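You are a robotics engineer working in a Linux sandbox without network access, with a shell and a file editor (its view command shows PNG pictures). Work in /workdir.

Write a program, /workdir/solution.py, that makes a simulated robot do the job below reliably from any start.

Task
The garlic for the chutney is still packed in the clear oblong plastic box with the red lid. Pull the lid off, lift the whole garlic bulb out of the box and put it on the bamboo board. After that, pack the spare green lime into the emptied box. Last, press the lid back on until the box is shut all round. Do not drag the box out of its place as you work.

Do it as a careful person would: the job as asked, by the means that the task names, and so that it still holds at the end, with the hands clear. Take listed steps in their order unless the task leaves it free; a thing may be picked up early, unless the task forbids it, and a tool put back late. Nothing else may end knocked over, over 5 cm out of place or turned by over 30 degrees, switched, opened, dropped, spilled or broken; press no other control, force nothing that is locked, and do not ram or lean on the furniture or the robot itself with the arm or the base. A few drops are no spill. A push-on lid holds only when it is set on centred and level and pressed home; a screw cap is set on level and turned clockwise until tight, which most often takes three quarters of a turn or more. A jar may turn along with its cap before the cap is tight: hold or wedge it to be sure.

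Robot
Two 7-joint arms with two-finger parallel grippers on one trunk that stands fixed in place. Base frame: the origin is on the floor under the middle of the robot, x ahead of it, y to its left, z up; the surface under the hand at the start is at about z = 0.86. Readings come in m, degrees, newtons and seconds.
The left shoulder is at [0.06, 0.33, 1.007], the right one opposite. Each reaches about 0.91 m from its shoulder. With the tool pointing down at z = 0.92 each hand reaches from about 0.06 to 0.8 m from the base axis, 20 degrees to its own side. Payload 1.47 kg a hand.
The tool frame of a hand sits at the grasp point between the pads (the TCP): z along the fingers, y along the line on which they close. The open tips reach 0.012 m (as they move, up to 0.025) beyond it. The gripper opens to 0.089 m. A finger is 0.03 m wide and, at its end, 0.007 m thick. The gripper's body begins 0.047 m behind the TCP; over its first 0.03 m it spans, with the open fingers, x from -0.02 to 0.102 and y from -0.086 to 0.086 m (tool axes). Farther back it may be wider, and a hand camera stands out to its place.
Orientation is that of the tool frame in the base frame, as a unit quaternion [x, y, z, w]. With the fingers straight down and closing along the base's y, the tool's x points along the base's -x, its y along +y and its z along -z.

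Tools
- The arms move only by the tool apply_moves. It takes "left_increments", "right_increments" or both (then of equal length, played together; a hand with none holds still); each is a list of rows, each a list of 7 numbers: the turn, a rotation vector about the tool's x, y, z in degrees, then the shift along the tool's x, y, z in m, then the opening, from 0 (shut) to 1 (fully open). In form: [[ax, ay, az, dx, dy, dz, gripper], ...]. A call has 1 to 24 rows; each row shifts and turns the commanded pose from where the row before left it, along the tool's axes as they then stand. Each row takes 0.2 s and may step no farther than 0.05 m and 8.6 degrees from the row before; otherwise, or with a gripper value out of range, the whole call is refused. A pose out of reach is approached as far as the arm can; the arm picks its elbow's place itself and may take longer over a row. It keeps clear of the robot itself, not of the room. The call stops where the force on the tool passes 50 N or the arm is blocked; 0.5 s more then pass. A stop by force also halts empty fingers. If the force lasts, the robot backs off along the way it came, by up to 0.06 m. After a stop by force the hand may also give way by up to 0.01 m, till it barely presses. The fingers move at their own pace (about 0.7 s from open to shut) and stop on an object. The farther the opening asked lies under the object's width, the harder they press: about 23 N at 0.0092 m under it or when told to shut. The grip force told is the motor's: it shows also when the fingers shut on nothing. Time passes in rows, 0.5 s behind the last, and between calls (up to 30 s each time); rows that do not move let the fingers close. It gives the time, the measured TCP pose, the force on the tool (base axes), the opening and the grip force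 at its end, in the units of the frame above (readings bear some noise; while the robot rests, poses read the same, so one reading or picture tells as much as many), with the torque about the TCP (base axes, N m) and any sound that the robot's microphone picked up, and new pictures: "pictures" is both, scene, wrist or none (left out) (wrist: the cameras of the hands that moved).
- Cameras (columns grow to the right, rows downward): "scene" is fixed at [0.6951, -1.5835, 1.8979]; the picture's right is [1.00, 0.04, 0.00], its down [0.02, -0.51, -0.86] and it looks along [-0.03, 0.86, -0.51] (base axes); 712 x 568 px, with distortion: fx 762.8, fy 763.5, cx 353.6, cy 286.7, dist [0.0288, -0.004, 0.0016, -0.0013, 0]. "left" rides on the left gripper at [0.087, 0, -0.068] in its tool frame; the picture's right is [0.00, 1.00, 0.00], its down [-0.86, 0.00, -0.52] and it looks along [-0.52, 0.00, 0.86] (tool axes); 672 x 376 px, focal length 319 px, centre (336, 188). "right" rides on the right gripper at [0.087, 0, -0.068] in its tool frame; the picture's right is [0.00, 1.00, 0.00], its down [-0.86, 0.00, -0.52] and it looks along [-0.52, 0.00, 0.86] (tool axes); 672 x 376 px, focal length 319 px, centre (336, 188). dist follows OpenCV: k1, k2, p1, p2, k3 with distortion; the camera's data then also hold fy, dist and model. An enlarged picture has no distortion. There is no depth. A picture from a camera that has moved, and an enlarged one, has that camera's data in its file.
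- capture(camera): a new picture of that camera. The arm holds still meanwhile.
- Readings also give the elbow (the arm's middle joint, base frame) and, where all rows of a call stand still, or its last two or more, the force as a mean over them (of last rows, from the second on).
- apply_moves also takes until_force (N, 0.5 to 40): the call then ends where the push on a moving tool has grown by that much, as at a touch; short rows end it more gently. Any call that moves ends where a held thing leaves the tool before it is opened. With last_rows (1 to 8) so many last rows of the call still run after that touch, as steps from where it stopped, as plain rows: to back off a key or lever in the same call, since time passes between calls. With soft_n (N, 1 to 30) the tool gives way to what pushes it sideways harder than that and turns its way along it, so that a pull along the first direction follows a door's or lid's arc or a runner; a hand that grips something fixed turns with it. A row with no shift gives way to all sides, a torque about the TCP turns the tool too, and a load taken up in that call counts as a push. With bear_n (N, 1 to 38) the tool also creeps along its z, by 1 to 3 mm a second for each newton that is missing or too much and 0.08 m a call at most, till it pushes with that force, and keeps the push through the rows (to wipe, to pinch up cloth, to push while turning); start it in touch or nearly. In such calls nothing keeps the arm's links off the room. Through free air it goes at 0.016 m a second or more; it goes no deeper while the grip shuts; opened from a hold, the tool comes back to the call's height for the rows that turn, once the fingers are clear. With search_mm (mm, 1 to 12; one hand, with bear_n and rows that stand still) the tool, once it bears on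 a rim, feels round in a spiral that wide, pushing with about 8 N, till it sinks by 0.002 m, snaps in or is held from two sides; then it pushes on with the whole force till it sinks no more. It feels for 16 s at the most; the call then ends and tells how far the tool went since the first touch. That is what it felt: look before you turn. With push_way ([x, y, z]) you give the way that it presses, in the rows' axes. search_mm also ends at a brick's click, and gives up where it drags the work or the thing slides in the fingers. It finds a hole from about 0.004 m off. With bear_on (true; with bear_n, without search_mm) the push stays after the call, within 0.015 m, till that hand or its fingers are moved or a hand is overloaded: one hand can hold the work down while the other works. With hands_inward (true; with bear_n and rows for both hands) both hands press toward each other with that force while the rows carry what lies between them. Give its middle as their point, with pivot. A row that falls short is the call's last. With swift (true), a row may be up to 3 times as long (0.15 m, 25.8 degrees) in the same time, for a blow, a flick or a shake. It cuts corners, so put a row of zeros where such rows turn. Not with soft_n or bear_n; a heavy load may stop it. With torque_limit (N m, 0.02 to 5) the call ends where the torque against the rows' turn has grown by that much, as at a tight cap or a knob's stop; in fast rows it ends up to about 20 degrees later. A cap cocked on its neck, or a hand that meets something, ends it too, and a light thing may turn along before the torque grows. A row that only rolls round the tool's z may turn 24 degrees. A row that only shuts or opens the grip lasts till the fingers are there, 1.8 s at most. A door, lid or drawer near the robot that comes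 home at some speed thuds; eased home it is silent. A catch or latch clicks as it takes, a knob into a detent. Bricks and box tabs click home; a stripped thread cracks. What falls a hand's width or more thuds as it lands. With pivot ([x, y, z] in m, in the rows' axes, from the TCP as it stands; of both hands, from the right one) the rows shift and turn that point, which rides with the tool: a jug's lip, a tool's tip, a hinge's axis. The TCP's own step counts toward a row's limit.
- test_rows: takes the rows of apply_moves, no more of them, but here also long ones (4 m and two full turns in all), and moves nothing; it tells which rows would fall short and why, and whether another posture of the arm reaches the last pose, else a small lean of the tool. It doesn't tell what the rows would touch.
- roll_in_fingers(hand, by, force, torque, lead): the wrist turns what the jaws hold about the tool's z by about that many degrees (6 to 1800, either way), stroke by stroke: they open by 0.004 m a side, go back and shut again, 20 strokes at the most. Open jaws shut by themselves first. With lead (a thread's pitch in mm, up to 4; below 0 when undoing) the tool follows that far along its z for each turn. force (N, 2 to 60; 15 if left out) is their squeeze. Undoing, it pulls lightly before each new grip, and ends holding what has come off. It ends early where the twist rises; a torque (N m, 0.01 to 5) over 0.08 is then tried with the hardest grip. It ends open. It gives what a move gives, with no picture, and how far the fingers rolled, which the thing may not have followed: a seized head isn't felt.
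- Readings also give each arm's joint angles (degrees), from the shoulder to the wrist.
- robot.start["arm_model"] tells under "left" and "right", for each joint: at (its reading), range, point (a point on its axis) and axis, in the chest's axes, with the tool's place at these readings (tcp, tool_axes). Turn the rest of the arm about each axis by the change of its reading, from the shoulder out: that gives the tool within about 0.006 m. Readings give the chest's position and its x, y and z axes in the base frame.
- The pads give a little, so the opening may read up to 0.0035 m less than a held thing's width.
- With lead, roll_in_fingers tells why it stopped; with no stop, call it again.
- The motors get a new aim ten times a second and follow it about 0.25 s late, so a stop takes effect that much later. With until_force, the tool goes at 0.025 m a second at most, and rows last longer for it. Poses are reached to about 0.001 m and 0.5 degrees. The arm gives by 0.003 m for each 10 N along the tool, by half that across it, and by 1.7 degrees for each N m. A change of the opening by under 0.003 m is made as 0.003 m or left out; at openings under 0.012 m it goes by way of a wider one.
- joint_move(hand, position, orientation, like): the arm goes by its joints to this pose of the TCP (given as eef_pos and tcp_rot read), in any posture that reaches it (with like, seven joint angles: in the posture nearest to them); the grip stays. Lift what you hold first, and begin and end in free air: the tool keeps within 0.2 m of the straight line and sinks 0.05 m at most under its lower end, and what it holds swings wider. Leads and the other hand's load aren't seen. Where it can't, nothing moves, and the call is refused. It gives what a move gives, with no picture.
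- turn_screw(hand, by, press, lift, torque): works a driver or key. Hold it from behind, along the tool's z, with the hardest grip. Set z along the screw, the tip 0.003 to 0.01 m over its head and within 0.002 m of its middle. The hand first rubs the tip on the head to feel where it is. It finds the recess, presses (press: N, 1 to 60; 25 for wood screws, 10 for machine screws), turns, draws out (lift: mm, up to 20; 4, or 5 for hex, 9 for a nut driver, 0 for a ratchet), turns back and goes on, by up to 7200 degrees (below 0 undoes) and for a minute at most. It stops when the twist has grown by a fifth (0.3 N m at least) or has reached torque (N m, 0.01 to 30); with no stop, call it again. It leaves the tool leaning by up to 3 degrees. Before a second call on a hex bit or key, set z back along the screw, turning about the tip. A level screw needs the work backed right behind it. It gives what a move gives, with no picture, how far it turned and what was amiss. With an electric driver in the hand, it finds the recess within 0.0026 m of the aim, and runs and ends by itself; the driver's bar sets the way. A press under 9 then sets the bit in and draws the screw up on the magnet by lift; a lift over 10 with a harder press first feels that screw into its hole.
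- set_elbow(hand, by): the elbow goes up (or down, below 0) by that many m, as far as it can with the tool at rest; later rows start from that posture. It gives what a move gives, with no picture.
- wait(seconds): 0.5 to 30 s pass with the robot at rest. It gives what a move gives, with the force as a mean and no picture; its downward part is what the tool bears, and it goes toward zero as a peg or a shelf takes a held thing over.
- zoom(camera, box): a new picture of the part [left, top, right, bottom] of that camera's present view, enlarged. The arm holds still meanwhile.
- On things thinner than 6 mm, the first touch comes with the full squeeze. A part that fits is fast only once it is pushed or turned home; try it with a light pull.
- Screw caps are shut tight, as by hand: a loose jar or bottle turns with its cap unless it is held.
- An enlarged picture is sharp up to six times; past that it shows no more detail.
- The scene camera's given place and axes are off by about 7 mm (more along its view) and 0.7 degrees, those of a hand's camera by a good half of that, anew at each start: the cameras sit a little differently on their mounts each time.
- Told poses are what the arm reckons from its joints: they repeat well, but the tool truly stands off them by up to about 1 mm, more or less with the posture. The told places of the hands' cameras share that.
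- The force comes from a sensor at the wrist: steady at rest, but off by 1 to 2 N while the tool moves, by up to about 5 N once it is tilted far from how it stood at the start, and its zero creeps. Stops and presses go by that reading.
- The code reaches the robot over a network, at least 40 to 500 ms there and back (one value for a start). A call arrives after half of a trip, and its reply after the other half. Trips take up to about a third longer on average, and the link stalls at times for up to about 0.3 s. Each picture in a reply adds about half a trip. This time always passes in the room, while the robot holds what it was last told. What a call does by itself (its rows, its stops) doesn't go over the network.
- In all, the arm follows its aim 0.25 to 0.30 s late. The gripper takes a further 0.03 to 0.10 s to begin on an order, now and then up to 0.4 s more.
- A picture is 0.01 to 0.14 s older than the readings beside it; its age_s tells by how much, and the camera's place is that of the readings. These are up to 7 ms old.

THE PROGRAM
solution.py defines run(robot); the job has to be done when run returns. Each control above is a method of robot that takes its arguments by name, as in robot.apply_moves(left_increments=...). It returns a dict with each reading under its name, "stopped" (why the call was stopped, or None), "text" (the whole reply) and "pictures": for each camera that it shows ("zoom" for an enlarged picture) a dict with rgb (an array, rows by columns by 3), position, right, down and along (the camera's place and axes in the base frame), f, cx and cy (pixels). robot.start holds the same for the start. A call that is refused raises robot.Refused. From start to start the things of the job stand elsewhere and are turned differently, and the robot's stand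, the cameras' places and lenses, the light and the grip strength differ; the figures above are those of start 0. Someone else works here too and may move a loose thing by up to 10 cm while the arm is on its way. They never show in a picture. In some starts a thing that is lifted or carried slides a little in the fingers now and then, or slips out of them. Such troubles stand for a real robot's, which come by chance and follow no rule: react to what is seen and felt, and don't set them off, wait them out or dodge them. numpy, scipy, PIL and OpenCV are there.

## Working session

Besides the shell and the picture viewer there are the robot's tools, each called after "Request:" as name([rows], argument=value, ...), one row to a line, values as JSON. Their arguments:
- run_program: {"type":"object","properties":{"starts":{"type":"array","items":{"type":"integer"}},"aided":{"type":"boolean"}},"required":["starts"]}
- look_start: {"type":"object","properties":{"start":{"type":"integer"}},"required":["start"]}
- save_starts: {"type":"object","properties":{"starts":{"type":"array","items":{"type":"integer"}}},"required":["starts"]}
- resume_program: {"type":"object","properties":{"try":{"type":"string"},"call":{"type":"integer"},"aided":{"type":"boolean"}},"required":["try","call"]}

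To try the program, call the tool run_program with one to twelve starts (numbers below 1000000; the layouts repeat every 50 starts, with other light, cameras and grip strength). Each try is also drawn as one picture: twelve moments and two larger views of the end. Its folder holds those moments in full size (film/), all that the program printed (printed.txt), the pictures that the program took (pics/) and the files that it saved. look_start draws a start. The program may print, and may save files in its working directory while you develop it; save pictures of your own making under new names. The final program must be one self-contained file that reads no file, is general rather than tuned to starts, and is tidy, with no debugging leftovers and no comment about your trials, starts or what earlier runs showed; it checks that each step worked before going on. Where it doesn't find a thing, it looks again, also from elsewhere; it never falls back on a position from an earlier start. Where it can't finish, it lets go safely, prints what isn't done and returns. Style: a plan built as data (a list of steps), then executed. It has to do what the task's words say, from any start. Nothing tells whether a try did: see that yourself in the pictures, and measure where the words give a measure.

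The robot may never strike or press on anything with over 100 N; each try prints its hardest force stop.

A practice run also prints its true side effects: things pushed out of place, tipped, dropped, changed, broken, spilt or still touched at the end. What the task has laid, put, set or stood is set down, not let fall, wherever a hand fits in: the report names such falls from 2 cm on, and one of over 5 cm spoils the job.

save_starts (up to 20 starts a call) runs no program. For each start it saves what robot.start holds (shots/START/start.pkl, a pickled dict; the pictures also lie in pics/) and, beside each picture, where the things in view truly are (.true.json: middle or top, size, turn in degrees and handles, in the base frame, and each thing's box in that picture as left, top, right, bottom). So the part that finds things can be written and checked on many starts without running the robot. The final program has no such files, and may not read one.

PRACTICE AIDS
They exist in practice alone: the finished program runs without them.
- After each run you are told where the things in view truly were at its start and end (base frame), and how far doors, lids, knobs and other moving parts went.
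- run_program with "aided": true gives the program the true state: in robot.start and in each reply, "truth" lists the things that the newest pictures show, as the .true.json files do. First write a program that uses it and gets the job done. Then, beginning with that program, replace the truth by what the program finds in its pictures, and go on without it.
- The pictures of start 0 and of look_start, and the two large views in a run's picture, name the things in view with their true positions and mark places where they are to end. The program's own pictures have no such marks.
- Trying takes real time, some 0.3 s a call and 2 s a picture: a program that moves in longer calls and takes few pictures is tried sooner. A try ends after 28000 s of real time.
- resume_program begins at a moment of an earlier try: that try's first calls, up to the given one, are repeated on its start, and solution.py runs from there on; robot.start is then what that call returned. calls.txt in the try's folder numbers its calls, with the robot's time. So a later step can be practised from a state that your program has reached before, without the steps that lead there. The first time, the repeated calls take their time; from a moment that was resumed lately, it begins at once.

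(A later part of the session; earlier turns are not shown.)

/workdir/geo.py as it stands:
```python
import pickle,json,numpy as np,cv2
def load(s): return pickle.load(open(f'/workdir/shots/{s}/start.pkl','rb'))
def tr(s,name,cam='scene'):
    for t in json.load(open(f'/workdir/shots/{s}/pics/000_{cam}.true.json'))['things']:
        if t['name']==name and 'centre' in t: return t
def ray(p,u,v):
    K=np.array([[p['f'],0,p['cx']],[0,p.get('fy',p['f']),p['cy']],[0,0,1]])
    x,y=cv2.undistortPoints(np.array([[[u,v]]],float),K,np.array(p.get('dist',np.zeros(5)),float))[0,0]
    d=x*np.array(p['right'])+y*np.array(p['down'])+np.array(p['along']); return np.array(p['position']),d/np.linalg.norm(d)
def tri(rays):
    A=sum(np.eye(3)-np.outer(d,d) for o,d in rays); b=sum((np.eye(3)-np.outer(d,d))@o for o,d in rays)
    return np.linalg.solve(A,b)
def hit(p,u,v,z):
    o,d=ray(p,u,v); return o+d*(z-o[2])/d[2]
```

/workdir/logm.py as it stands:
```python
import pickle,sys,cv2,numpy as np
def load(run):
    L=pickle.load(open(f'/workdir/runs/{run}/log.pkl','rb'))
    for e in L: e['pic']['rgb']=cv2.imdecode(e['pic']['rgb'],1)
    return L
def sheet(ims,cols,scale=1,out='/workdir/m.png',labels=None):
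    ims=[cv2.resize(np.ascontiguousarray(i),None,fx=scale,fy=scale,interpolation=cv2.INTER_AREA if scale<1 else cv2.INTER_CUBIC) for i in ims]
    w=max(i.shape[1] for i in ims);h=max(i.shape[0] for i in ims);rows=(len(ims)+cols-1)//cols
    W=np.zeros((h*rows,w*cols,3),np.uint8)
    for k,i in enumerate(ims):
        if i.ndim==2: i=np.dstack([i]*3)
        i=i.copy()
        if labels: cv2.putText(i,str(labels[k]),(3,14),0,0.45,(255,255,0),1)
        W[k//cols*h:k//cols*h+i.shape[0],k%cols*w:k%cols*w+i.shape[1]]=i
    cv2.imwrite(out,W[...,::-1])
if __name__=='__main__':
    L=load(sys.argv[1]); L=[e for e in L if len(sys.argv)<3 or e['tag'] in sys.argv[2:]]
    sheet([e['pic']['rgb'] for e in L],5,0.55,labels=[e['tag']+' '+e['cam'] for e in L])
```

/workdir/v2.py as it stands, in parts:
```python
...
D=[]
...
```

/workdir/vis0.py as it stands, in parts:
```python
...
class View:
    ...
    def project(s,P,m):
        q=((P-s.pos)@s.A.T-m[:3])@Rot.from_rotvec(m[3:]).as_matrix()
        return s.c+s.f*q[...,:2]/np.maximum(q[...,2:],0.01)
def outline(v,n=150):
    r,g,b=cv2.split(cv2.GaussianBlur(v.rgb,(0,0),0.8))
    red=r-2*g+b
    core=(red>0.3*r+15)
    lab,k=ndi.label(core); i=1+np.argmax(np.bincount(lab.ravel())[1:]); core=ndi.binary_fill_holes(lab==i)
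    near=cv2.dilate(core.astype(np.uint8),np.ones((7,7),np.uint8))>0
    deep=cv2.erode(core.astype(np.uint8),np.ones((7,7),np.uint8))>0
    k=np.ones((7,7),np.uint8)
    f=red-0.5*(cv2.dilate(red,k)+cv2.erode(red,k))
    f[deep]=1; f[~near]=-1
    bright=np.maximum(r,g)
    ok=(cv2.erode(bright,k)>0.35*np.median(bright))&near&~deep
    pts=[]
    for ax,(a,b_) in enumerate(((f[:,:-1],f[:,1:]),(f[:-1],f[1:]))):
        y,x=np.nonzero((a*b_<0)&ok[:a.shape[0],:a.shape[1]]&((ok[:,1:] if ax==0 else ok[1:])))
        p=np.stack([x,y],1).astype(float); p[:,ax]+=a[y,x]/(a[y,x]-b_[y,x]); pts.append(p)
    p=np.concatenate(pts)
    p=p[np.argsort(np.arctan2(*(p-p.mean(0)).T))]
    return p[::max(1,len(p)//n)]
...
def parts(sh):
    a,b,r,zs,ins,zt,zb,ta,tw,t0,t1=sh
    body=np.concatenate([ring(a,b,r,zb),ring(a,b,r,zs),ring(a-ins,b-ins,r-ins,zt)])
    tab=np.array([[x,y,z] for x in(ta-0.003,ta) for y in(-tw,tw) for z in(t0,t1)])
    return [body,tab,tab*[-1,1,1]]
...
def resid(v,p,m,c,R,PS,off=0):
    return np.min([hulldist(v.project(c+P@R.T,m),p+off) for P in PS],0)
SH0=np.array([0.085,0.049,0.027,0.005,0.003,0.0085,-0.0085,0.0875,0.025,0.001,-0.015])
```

```bash
cd /workdir && cat > v3.py <<'E'
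exec(open('v2.py').read().split('x=np.r_')[0])
x=np.load('x.npy'); PS=parts(x[:11]); ims=[];lab=[]
for i in (1,5,4):
    s,h,V=D[i]; m=x[13+6*i:19+6*i]
    for v,p,c,tag in V[1:5]:
        im=cv2.resize(v.rgb.astype(np.uint8),None,fx=2,fy=2,interpolation=cv2.INTER_CUBIC)
        for P in PS:
            q=v.project(c+P,m)-x[11:13]*100; hh=cv2.convexHull(q.astype(np.float32))
            cv2.polylines(im,[((hh*2+0.5)*16).astype(np.int32)],True,(0,255,255),1,cv2.LINE_AA,4)
        for q in p: cv2.circle(im,tuple((q*2+.5).round().astype(int)),1,(255,255,0),-1)
        u=int(np.clip(p[:,0].mean()*2-330,0,1344-660)); w=int(np.clip(p[:,1].mean()*2-240,0,752-480))
        ims.append(im[w:w+480,u:u+660]); lab.append(f'{s} {h} {tag}')
sheet(ims,4,0.75,labels=lab)
for s in [1,3,8]:
    print([(e['tag'],e['cam'],e['pic']['age_s'],round(e['pic']['f'],1)) for e in load(f'008_start{s}')[:12]])
E
python v3.py; head -30 runs/008_start8/printed.txt | cut -c1-220
```

```text
[('start', 'scene', 0.1, 567.7), ('start', 'right', 0.127, 318.7), ('start', 'left', 0.128, 318.7), ('cal0', 'right', 0.111, 318.7), ('cal90', 'right', 0.126, 318.7), ('cal0', 'right', 0.12, 318.7), ('cal-90', 'right', 0.119, 318.7), ('lime', 'left', 0.119, 318.7), ('cal0', 'left', 0.117, 318.7), ('cal90', 'left', 0.108, 318.7), ('cal0', 'left', 0.123, 318.7), ('cal-90', 'left', 0.101, 318.7)]
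[('start', 'scene', 0.096, 611.8), ('start', 'right', 0.092, 318.7), ('start', 'left', 0.079, 318.7), ('cal0', 'right', 0.072, 318.7), ('cal90', 'right', 0.093, 318.7), ('cal0', 'right', 0.104, 318.7), ('cal-90', 'right', 0.078, 318.7), ('lime', 'left', 0.096, 318.7), ('cal0', 'left', 0.082, 318.7), ('cal90', 'left', 0.093, 318.7), ('cal0', 'left', 0.1, 318.7), ('cal-90', 'left', 0.09, 318.7)]
[('start', 'scene', 0.09, 632.1), ('start', 'right', 0.025, 318.7), ('start', 'left', 0.017, 318.7), ('cal0', 'right', 0.034, 318.7), ('cal90', 'right', 0.033, 318.7), ('cal0', 'right', 0.04, 318.7), ('cal-90', 'right', 0.047, 318.7), ('lime', 'left', 0.045, 318.7), ('cal0', 'left', 0.02, 318.7), ('cal90', 'left', 0.016, 318.7), ('cal0', 'left', 0.033, 318.7), ('cal-90', 'left', 0.017, 318.7)]
jm t=3.8 left p=[0.43   0.2903 1.1502] z=[-0.002  0.004 -1.   ] y=[ 0.002 -1.    -0.004] F=[-0.1, 0.3, 0.1] M=[-0.05, -0.02, 0.0] w=0.0888 gf=0.2 stop=None
   q [6.6, -18.1, -0.3, 105.1, -0.3, 93.1, 6.4] [0.0188, 0.3349, 1.3022]
jm t=8.3 right p=[ 0.3795 -0.07    1.16  ] z=[-0.    -0.004 -1.   ] y=[-0.002 -1.     0.004] F=[0.1, 0.1, 0.0] M=[-0.01, 0.02, 0.0] w=0.0888 gf=0.1 stop=None
   q [36.8, -10.0, 2.1, 95.8, 0.2, 94.3, 39.0] [0.0592, -0.3281, 1.3049]
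 t=10.3 right p=[0.4059 0.0287 1.1609] z=[-0.002  0.006 -1.   ] y=[-0.    -1.    -0.006] F=[-0.1, -0.1, -0.1] M=[0.01, -0.01, 0.0] w=0.0888 gf=0.2 stop=None
 t=14.3 right p=[0.3799 0.031  1.0387] z=[ 0.001 -0.004 -1.   ] y=[1.    0.    0.001] F=[-0.1, -0.2, 0.2] M=[0.03, -0.02, 0.0] w=0.0888 gf=0.0 stop=None
 t=17.5 right p=[0.4054 0.0297 1.0999] z=[ 0.002  0.002 -1.   ] y=[ 0.    -1.    -0.002] F=[0.2, 0.0, -0.1] M=[0.01, 0.02, -0.01] w=0.0888 gf=0.1 stop=None
 t=20.7 right p=[0.3795 0.0301 1.0406] z=[ 0.003  0.    -1.   ] y=[-1.     0.    -0.003] F=[0.0, -0.1, 0.3] M=[0.03, 0.0, 0.0] w=0.0888 gf=0.1 stop=None
 t=24.0 right p=[ 0.3807 -0.2301  1.1191] z=[-0.002  0.002 -1.   ] y=[ 0.002 -1.    -0.002] F=[-0.2, 0.1, -0.3] M=[0.01, -0.04, 0.0] w=0.0351 gf=0.1 stop=None
 t=24.9 left p=[0.4298 0.2905 1.1501] z=[-0.002 -0.006 -1.   ] y=[ 0.    -1.     0.006] F=[-0.1, 0.0, 0.2] M=[-0.01, 0.0, 0.01] w=0.0888 gf=0.1 stop=None
 t=27.1 left p=[0.4057 0.0294 1.1598] z=[ 0.008  0.002 -1.   ] y=[ 0.002 -1.    -0.002] F=[-0.1, 0.8, 0.2] M=[-0.1, -0.02, 0.0] w=0.0888 gf=0.0 stop=None
 t=30.3 left p=[0.38   0.0306 1.0393] z=[-0.007  0.004 -1.   ] y=[ 1.    -0.003 -0.007] F=[0.0, 0.0, 0.3] M=[0.0, 0.01, 0.0] w=0.0888 gf=0.0 stop=None
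 t=33.5 left p=[0.405  0.0304 1.1009] z=[ 0.002 -0.006 -1.   ] y=[ 0.004 -1.     0.006] F=[-0.1, -0.2, 0.2] M=[0.02, -0.01, 0.0] w=0.0888 gf=0.1 stop=None
 t=36.8 left p=[0.3805 0.0296 1.0389] z=[-0.001  0.004 -1.   ] y=[-1.     0.003  0.001] F=[-0.2, 0.3, 0.0] M=[-0.05, -0.03, 0.01] w=0.0888 gf=0.0 stop=None
 t=40.3 left p=[0.3595 0.0303 1.0997] z=[ 0.706  0.001 -0.708] y=[ 0.002 -1.     0.001] F=[-0.2, 0.1, 0.4] M=[0.0, 0.02, -0.03] w=0.0888 gf=0.0 stop=None
jm t=42.9 left p=[0.2399 0.03   1.    ] z=[ 0.927  0.002 -0.375] y=[ 0.003 -1.     0.002] F=[0.1, 0.4, 0.5] M=[0.0, 0.08, -0.08] w=0.0888 gf=0.0 stop=None
   q [65.3, -27.7, 28.5, 154.4, -61.2, 69.4, 124.5] [-0.0022, 0.406, 1.2882]
 t=44.2 left p=[0.2551 0.0304 0.8993] z=[ 0.928 -0.001 -0.373] y=[-0.002 -1.    -0.001] F=[-0.3, 0.2, 0.0] M=[0.0, -0.01, -0.08] w=0.0888 gf=0.0 stop=None
 t=45.2 left p=[0.2651 0.0301 0.8887] z=[ 0.927 -0.004 -0.375] y=[-0.004 -1.    -0.001] F=[-0.5, -0.1, 0.4] M=[0.02, 0.04, -0.02] w=0.0888 gf=0.2 stop=None
 t=48.2 left p=[0.3223 0.0292 0.8856] z=[ 0.927  0.006 -0.375] y=[ 0.006 -1.    -0.001] F=[-0.3, 0.3, 0.2] M=[-0.01, 0.01, -0.07] w=0.0888 gf=0.1 stop=None
 t=50.1 left p=[0.3223 0.0295 0.8857] z=[ 0.927  0.006 -0.375] y=[ 0.006 -1.    -0.001] F=[-0.3, 0.3, 0.5] M=[-0.01, 0.04, -0.07] w=0.0783 gf=27.5 stop=None
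 t=52.1 right p=[ 0.3456 -0.0136  0.9996] z=[-0.004 -0.004 -1.   ] y=[ 0.    -1.     0.004] F=[0.1, -0.1, 0.3] M=[0.03, 0.01, 0.0] w=0.0351 gf=0.1 stop=None
 t=53.1 right p=[ 0.3451 -0.0146  0.9654] z=[ 0.006 -0.002 -1.   ] y=[-0.    -1.     0.002] F=[0.1, -0.7, -0.1] M=[0.1, 0.02, 0.01] w=0.0351 gf=0.0 stop=None
 t=55.9 right p=[ 0.3451 -0.014   0.9483] z=[-0.002 -0.    -1.   ] y=[ 0. -1.  0.] F=[-0.1, -0.5, 0.5] M=[0.05, 0.02, 0.0] w=0.0351 gf=0.0 stop=stopped in row 10 (right hand): the force on the tool changed by as mu
 t=57.8 right p=[ 0.345  -0.0139  0.9487] z=[-0.002  0.006 -1.   ] y=[-0.    -1.    -0.006] F=[-0.6, 1.5, 2.1] M=[0.22, 0.03, 0.02] w=0.012 gf=27.9 stop=None
 t=60.4 right p=[ 0.3443 -0.0149  0.9643] z=[-0.002  0.002 -1.   ] y=[-0.    -1.    -0.002] F=[-0.1, -0.1, -0.7] M=[0.0, 0.0, 0.0] w=0.012 gf=27.5 stop=None
     ['heard: pop']
 t=61.3 right p=[ 0.3457 -0.0133  0.9688] z=[-0.002  0.002 -1.   ] y=[-0.    -1.    -0.002] F=[-0.2, -0.3, -0.4] M=[0.03, -0.02, -0.01] w=0.012 gf=27.9 stop=None
 t=62.8 right p=[ 0.3196 -0.161   0.968 ] z=[-0.002  0.002 -1.   ] y=[-0.    -1.    -0.002] F=[-0.1, 0.1, -0.6] M=[-0.02, 0.0, 0.0] w=0.012 gf=28.2 stop=None
   MOVED lidcarry lid [0.38, 0.029, 0.919] -> [0.355, -0.118, 0.939] 0.0 1
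```

View /workdir/m.png

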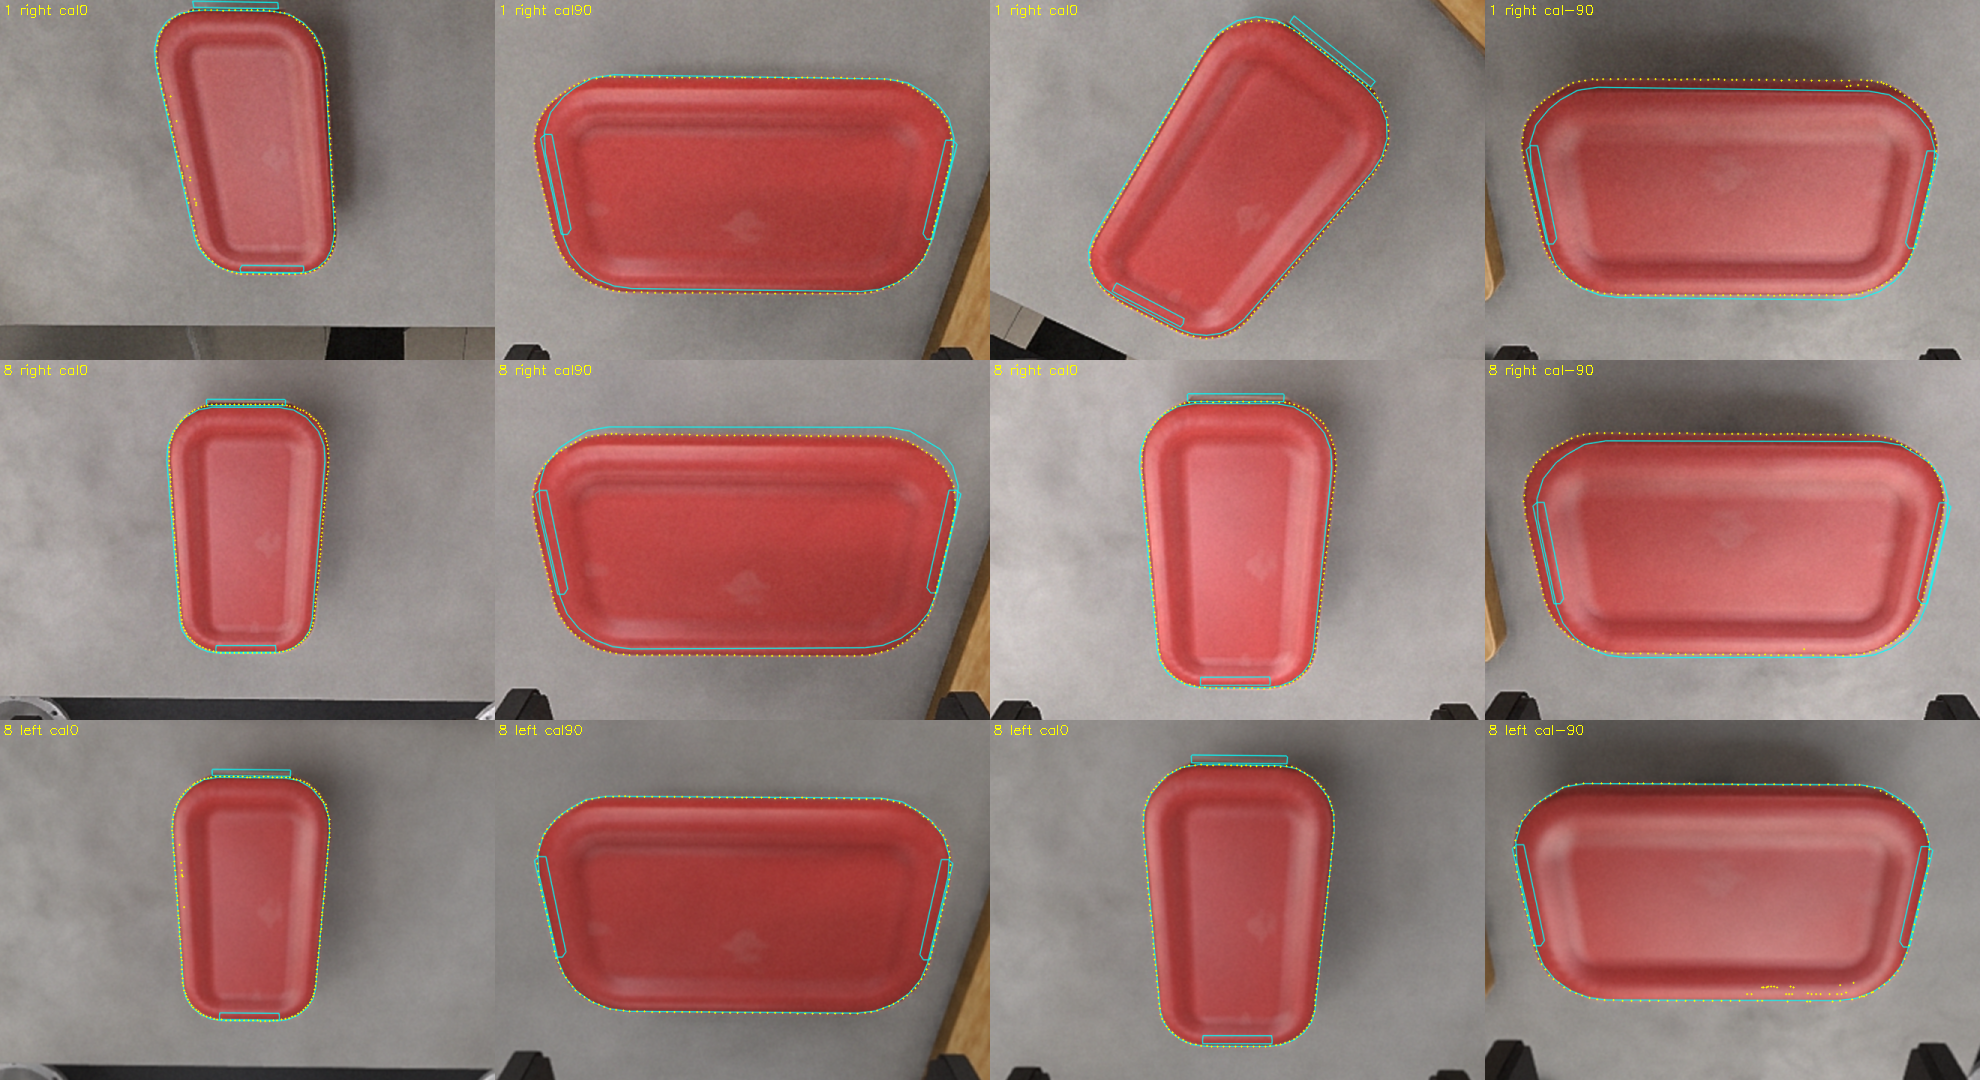

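```bash
cd /workdir && sed -i 's/core=(red>0.3\*r+15)/core=(red>0.18*r+20)/' vis0.py && cat > v4.py <<'E'
exec(open('v2.py').read().split('def fun')[0])
N=10
def fun(x,split=False):
    sh=x[:11]; PS=parts(sh); out=[]
    for i,(s,h,V) in enumerate(D):
        m=x[13+N*i:13+N*i+N]; R=Rot.from_rotvec([0,0,m[9]]).as_matrix()
        o=[resid(v,p,m[:6],c+m[6:9],R,PS,x[11:13]*100) for v,p,c,_ in V]
        out+= [o] if split else o+[3*m/[.004,.004,.004,.007,.007,.007,.004,.004,.001,.01]]
    if split: return out
    return np.concatenate(out+[(sh-SH0)/0.002])
x=np.r_[SH0,0,0,np.zeros(N*len(D))]; x[7]=0.087
def jac(x,f0):
    J=np.zeros((len(f0),len(x)))
    for k in range(13):
        d=np.zeros(len(x)); d[k]=2e-5; J[:,k]=(fun(x+d)-f0)/2e-5
    rows=np.cumsum([0]+[sum(len(t[1]) for t in V)+N for _,_,V in D])
    for k in range(N):
        d=np.zeros(len(x)); d[13+k::N]=2e-5; g=(fun(x+d)-f0)/2e-5
        for i in range(len(D)): J[rows[i]:rows[i+1],13+N*i+k]=g[rows[i]:rows[i+1]]
    return J
for it in range(25):
    f=fun(x); J=jac(x,f); sc=max(0.6,4*0.7**it); w=1/np.sqrt(1+(f/sc)**2)
    x-=np.linalg.lstsq(J*w[:,None],f*w,rcond=None)[0]
np.set_printoptions(precision=4,suppress=True,linewidth=200)
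print(x[:11],x[11:13]*100)
for i,((s,h,V),o) in enumerate(zip(D,fun(x,True))):
    m=x[13+N*i:13+N*i+N]
    print(s,h,(m[:3]*1000).round(1),np.degrees(m[3:6]).round(2),(m[6:9]*1000).round(1),np.degrees(m[9]).round(2),[(V[k][3][:6],round(float(np.median(abs(o[k]))),2)) for k in range(len(V))])
np.save('x.npy',x)
E
time python v4.py
```

```text
[ 0.0844  0.0486  0.0291  0.0055  0.0033  0.008  -0.0089  0.0809  0.0258  0.0085 -0.0236] [1.0897 0.2802]
1 left [ 2.2  0.2 13.2] [ 0.26  0.41 -0.18] [ 0.7  0.  -1. ] 0.28 [('start', 0.48), ('cal0', 0.1), ('cal90', 0.27), ('cal0', 0.52), ('cal-90', 0.33), ('board', 0.25), ('prehol', 0.35)]
1 right [ 0.7 -3.1 -4.3] [-0.01 -0.04 -0.29] [-0.4 -2.5 -0. ] -0.02 [('start', 0.44), ('cal0', 0.43), ('cal90', 1.24), ('cal0', 0.23), ('cal-90', 0.26), ('prepin', 0.1)]
3 left [-2.   0.3 -8.3] [ 0.17  0.24 -0.03] [0.  0.5 0.3] 0.15 [('start', 0.61), ('cal0', 0.22), ('cal90', 0.22), ('cal0', 2.11), ('cal-90', 0.21), ('board', 0.12), ('prehol', 0.24)]
3 right [-2.5  1.   2.1] [ 0.    0.13 -0.2 ] [-0.5  2.   0. ] -0.13 [('start', 0.37), ('cal0', 0.14), ('cal90', 0.21), ('cal0', 0.17), ('cal-90', 0.44), ('prepin', 0.16)]
8 left [-0.4  1.  -6.1] [ 0.1   0.18 -0.39] [ 0.2 -0.1  0.3] -0.09 [('start', 0.17), ('cal0', 0.14), ('cal90', 0.1), ('cal0', 0.25), ('cal-90', 0.18), ('board', 0.13), ('prehol', 0.18)]
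8 right [ 0.2  3.9 -2. ] [ 0.14 -0.08 -0.45] [ 0.9 -2.9 -0. ] -0.03 [('start', 0.21), ('cal0', 0.26), ('cal90', 0.18), ('cal0', 0.3), ('cal-90', 0.15), ('prepin', 0.17)]
12 left [-2.1  0.8  1.8] [-0.07  0.47  0.42] [ 0.4  0.  -0.2] -0.24 [('start', 0.51), ('cal0', 0.3), ('cal90', 2.31), ('cal0', 0.32), ('cal-90', 0.26), ('board', 0.23), ('prehol', 0.32)]
12 right [ 4.4  5.1 -1.1] [-0.02 -0.32  0.53] [-2.1  0.2 -0. ] -0.3 [('start', 0.41), ('cal0', 0.13), ('cal90', 0.2), ('cal0', 0.34), ('cal-90', 0.39), ('prepin', 0.19)]
19 left [3.3 2.2 1.7] [ 0.13 -0.16 -0.42] [ 0.6 -0.8  0.6] -0.14 [('start', 0.13), ('cal0', 0.2), ('cal90', 0.13), ('cal0', 0.15), ('cal-90', 0.13), ('board', 0.12), ('prehol', 0.35)]
19 right [-3.9 -1.8  0.1] [ 0.11 -0.3   0.02] [-2.7 -1.1 -0. ] -0.2 [('start', 0.48), ('cal0', 0.2), ('cal90', 0.17), ('cal0', 0.34), ('cal-90', 0.2), ('prepin', 0.32)]
22 left [ 2.8 -1.2 -1.1] [-0.13  0.13 -0.34] [-0.7 -0.3 -0.1] -0.06 [('start', 0.27), ('cal0', 0.31), ('cal90', 0.13), ('cal0', 0.17), ('cal-90', 0.19), ('board', 0.11), ('prehol', 0.38)]
22 right [-1.6  0.2 -3.7] [-0.08  0.41  0.21] [ 0.6  2.  -0. ] 0.03 [('start', 0.39), ('cal0', 0.1), ('cal90', 0.16), ('cal0', 0.25), ('cal-90', 0.17), ('prepin', 0.07)]
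real	0m22.005s
user	0m25.118s
sys	0m0.551s
```

```bash
cd /workdir && cat > v5.py <<'E'
from logm import *; from vis0 import *
x=np.load('x.npy'); N=10; ims=[];lab=[]
gx,gy=np.meshgrid(np.arange(-0.1,0.1,0.0005),np.arange(0.06,-0.06,-0.0005))
for k,s in enumerate([1,3,8,12,19,22]):
    L=load(f'008_start{s}')
    for tag,h in (('open','left'),('pregarlic','left'),('limedown','left'),('open','right')):
        E=[e for e in L if e['tag']==tag and e['cam']==h]
        if not E: ims.append(np.zeros((10,10,3),np.uint8)); lab.append(''); continue
        e=E[0]; i=2*k+(h=='right'); m=x[13+N*i:13+N*i+N]; v=View(e['pic']); t=e['truth']['food box']
        R=Rot.from_euler('z',t['yaw'],degrees=True).as_matrix()
        P=np.stack([gx,gy,0*gx],-1)@R.T+[*t['centre'][:2],0.921]+m[6:9]
        q=(v.project(P,m[:6])-x[11:13]*100).astype(np.float32)
        im=cv2.remap(v.rgb,q[...,0],q[...,1],cv2.INTER_CUBIC)
        im=np.clip((im-np.median(im))*2+110,0,255).astype(np.uint8)
        for a,b in((0.081,0),(-0.081,0),(0,0.045),(0,-0.045)): cv2.circle(im,(int(round(200+a*2000)),int(round(120-b*2000))),1,(255,0,0),-1)
        ims.append(im); lab.append(f'{s} {tag} {h} {t["centre"][:2]} {t["yaw"]}')
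sheet(ims,4,1.2,labels=lab)
E
python v5.py
```

```text
(no output)
```

View /workdir/m.png

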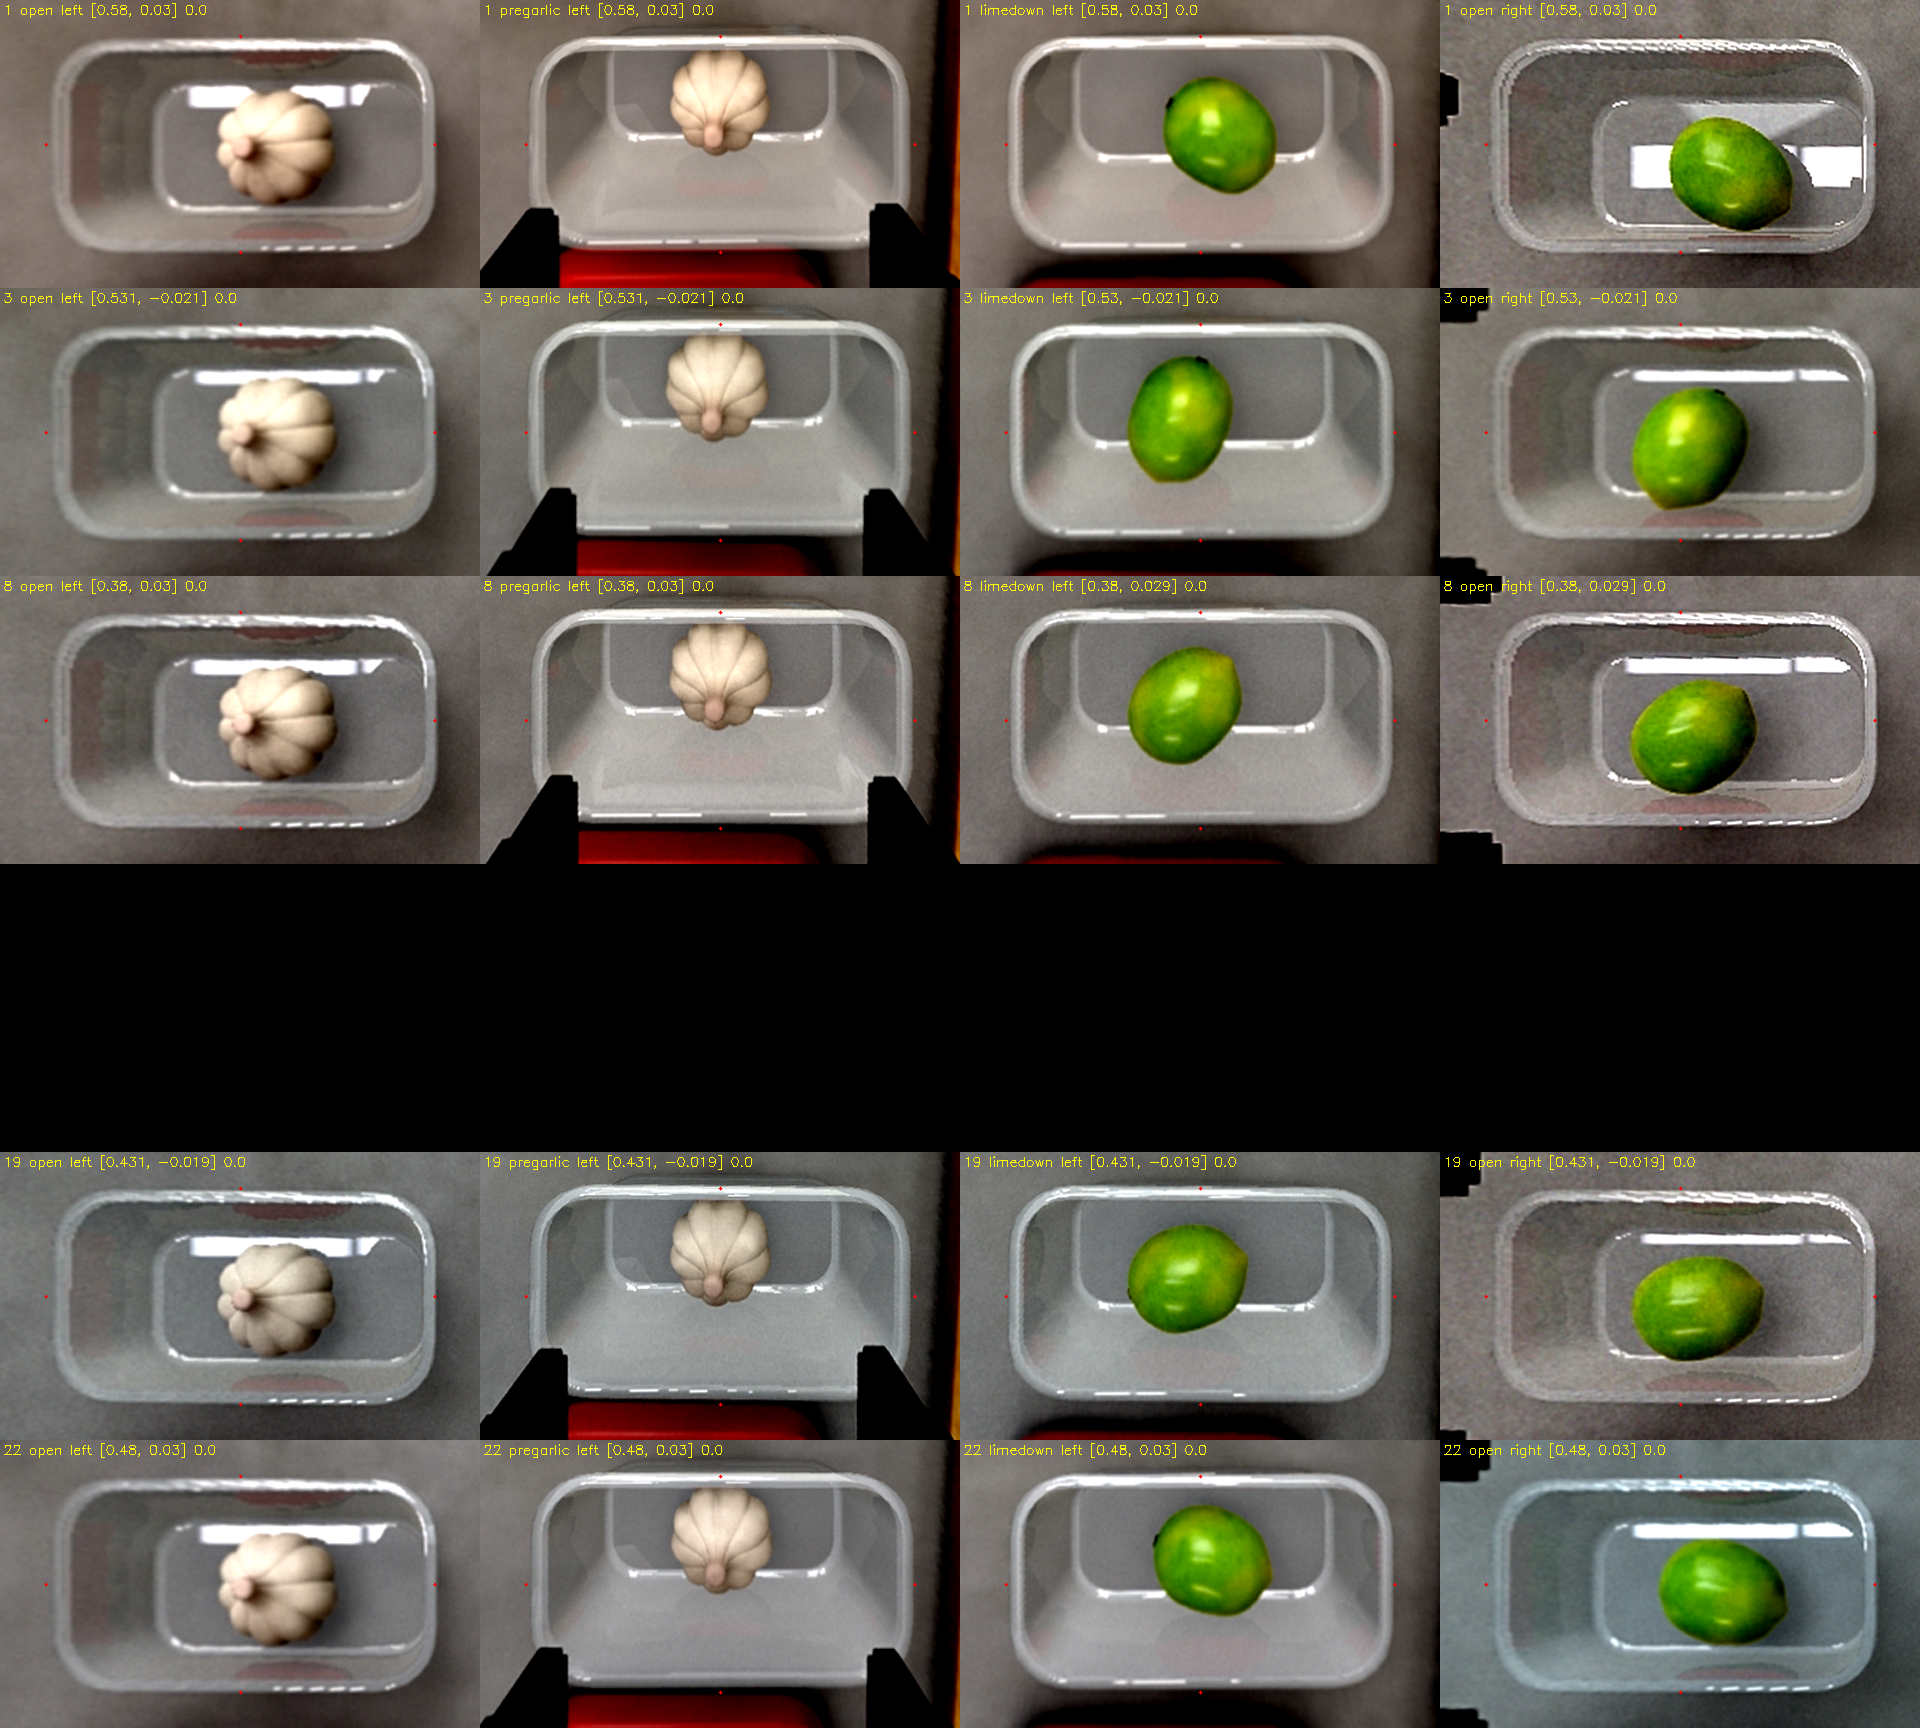

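```bash
cd /workdir && python - <<'E'
from geo import *
np.set_printoptions(precision=3,suppress=True,linewidth=200)
s=load(0); m=s['arm_model']['left']; R=np.array(m['tool_axes'])
print(m['range'])
for i,p in enumerate(m['point']): print(i,p,R@(np.array(p)-m['tcp']),R@m['axis'][i])
print([k for k in s.keys()])
T=json.load(open('shots/0/pics/000_scene.true.json'))['things']; b=np.array(tr(0,'food box')['centre'])
for t in T:
    if 'centre' in t: print(t['name'],np.array(t['centre'])-[b[0],b[1],0],t.get('size'))
for s in range(30):
    b=np.array(tr(s,'food box')['centre']); l=tr(s,'lime') or tr(s,'lime','left')
    print(s,b[:2],np.array(l['centre'])[:2]-b[:2] if l else None,end=' | ')
E
grep -h -A3 "test_rows" e*.py | head; grep -rh "row.*short\|would" runs/*/printed.txt | head -5 | cut -c1-400; tail -12 runs/008_start12/printed.txt | cut -c1-500
```

```text
[[-175.0, 175.0], [-116.0, 118.0], [-175.0, 175.0], [-3.0, 181.0], [-175.0, 175.0], [-95.0, 178.0], [-175.0, 175.0]]
0 [0.06, 0.33, 0.0] [0.303 0.184 0.166] [-0.  0.  1.]
1 [0.06, 0.33, 0.0] [0.303 0.184 0.166] [-0.843  0.537 -0.   ]
2 [0.0017, 0.4215, 0.2722] [ 0.362  0.275 -0.107] [-0.199 -0.312  0.929]
3 [0.041, 0.3919, 0.2905] [ 0.322  0.246 -0.125] [-0.633  0.765  0.121]
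4 [0.304, 0.1937, 0.4124] [ 0.059  0.047 -0.247] [0.774 0.619 0.133]
5 [0.304, 0.1937, 0.4124] [ 0.059  0.047 -0.247] [-0.625  0.781 -0.   ]
6 [0.3634, 0.1463, 0.3154] [-0.    0.   -0.15] [ 0.  0. -1.]
['stopped', 'text', 'time', 'left_eef_pos', 'left_tcp_rot', 'left_ft_force', 'left_moment', 'left_width', 'left_grip_force', 'left_joint angles', 'left_elbow', 'right_eef_pos', 'right_tcp_rot', 'right_ft_force', 'right_moment', 'right_width', 'right_grip_force', 'right_joint angles', 'right_elbow', 'chest position', 'chest axes', 'pictures', 'arm_model']
food box [0.   0.   0.89] [0.162, 0.09, 0.061]
garlic bulb [-0.001 -0.001  0.89 ] [0.056, 0.056, 0.052]
bamboo board [ 0.283 -0.145  0.869] [0.46, 0.31, 0.018]
lime [-0.076  0.264  0.884] None
lid [0.    0.    0.919] [0.17, 0.098, 0.017]
garlic clove [0.152 0.212 0.87 ] [0.027, 0.015, 0.011]
0 [ 0.53 -0.02] [-0.076  0.264] | 1 [0.58 0.03] [-0.086  0.355] | 2 [ 0.53 -0.02] [-0.029  0.171] | 3 [ 0.53 -0.02] [0.056 0.381] | 4 [ 0.53 -0.02] [0.053 0.387] | 5 [0.58 0.03] [-0.1    0.337] | 6 [ 0.53 -0.02] [-0.048  0.392] | 7 [0.58 0.03] [-0.125  0.118] | 8 [0.38 0.03] [0.022 0.466] | 9 [ 0.53 -0.02] [0.055 0.252] | 10 [ 0.48 -0.02] [0.016 0.247] | 11 [ 0.53 -0.02] [0.05  0.211] | 12 [ 0.58 -0.02] [-0.068  0.436] | 13 [0.48 0.03] [0.004 0.302] | 14 [ 0.48 -0.02] [0.031 0.17 ] | 15 [0.53 0.03] [-0.047  0.134] | 16 [0.58 0.03] [0.05  0.207] | 17 [ 0.53 -0.02] [-0.032  0.255] | 18 [0.48 0.03] [0.053 0.424] | 19 [ 0.43 -0.02] [-0.023  0.471] | 20 [ 0.58 -0.02] [-0.049  0.269] | 21 [ 0.53 -0.02] [-0.147  0.039] | 22 [0.48 0.03] [0.013 0.477] | 23 [0.53 0.03] [-0.026  0.424] | 24 [ 0.58 -0.02] [0.009 0.284] | 25 [ 0.53 -0.02] [0.043 0.236] | 26 [0.53 0.03] [-0.082  0.389] | 27 [ 0.48 -0.02] [-0.126  0.136] | 28 [0.53 0.03] [-0.121  0.225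] | 29 [ 0.53 -0.02] [-0.151  0.225] |         print(y,z,R[:,0],robot.test_rows(right_increments=rows)['text'])
    R=frame([0,0.95,-0.3],[1,0,0])
    if R[2,0]<0: R=frame([0,0.95,-0.3],[-1,0,0])
    r=b.go('right',[0.53,-0.16,1.0],R,pictures='both')
[-1, 0, 0] [0, 0.5, -0.866] [-0.         -0.86601905 -0.500011  ] right hand would fall short: row 9, 10, 11, 12 (row 9: joint 7 at its end (1 is at the shoulder); short by 0.005 m and 3.0 degrees; another posture of the arm reaches the last pose)
[-1, 0, 0] [0, 0.9, -0.3] [-0.         -0.31622777 -0.9486833 ] right hand would fall short: row 9, 10, 11, 12, 13 (row 9: joint 2, 7 at its end (1 is at the shoulder); short by 0.006 m and 3.0 degrees; another posture of the arm reaches the last pose)
[-1, 0, 0] [0, 1, 0] [ 0.  0. -1.] right hand would fall short: row 10, 11, 12, 13, 14, 15 (row 10: joint 2, 7 at its end (1 is at the shoulder); short by 0.005 m and 3.0 degrees; another posture of the arm reaches the last pose)
     ['right hand out of reach, approached as far as the arm can: row 1 (row 1: the arm is stretched; short by 0.024 m and 0.0 degrees)']
     ['right hand out of reach, approached as far as the arm can: row 8 (row 8: the arm is stretched; short by 0.004 m and 4.0 degrees)']
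  File "solution.py", line 130, in main
    jm(b,'left',at(0.025,0,1.1),OUT,[45,10,0,90,0,80,40])
    ~~^^^^^^^^^^^^^^^^^^^^^^^^^^^^^^^^^^^^^^^^^^^^^^^^^^^
  File "solution.py", line 58, in jm
    b.last=b.r.joint_move(hand=h,position=[float(x) for x in p],orientation=quat(R),**kw); b.show(h,'jm'); print('   q',b.last[h+'_joint angles'],b.last[h+'_elbow'])
           ~~~~~~~~~~~~~~^^^^^^^^^^^^^^^^^^^^^^^^^^^^^^^^^^^^^^^^^^^^^^^^^^^^^^^^^^^^^^^^
           ~~~~~~~~~~~~^^
Refused: it found no way there; nothing moved
```

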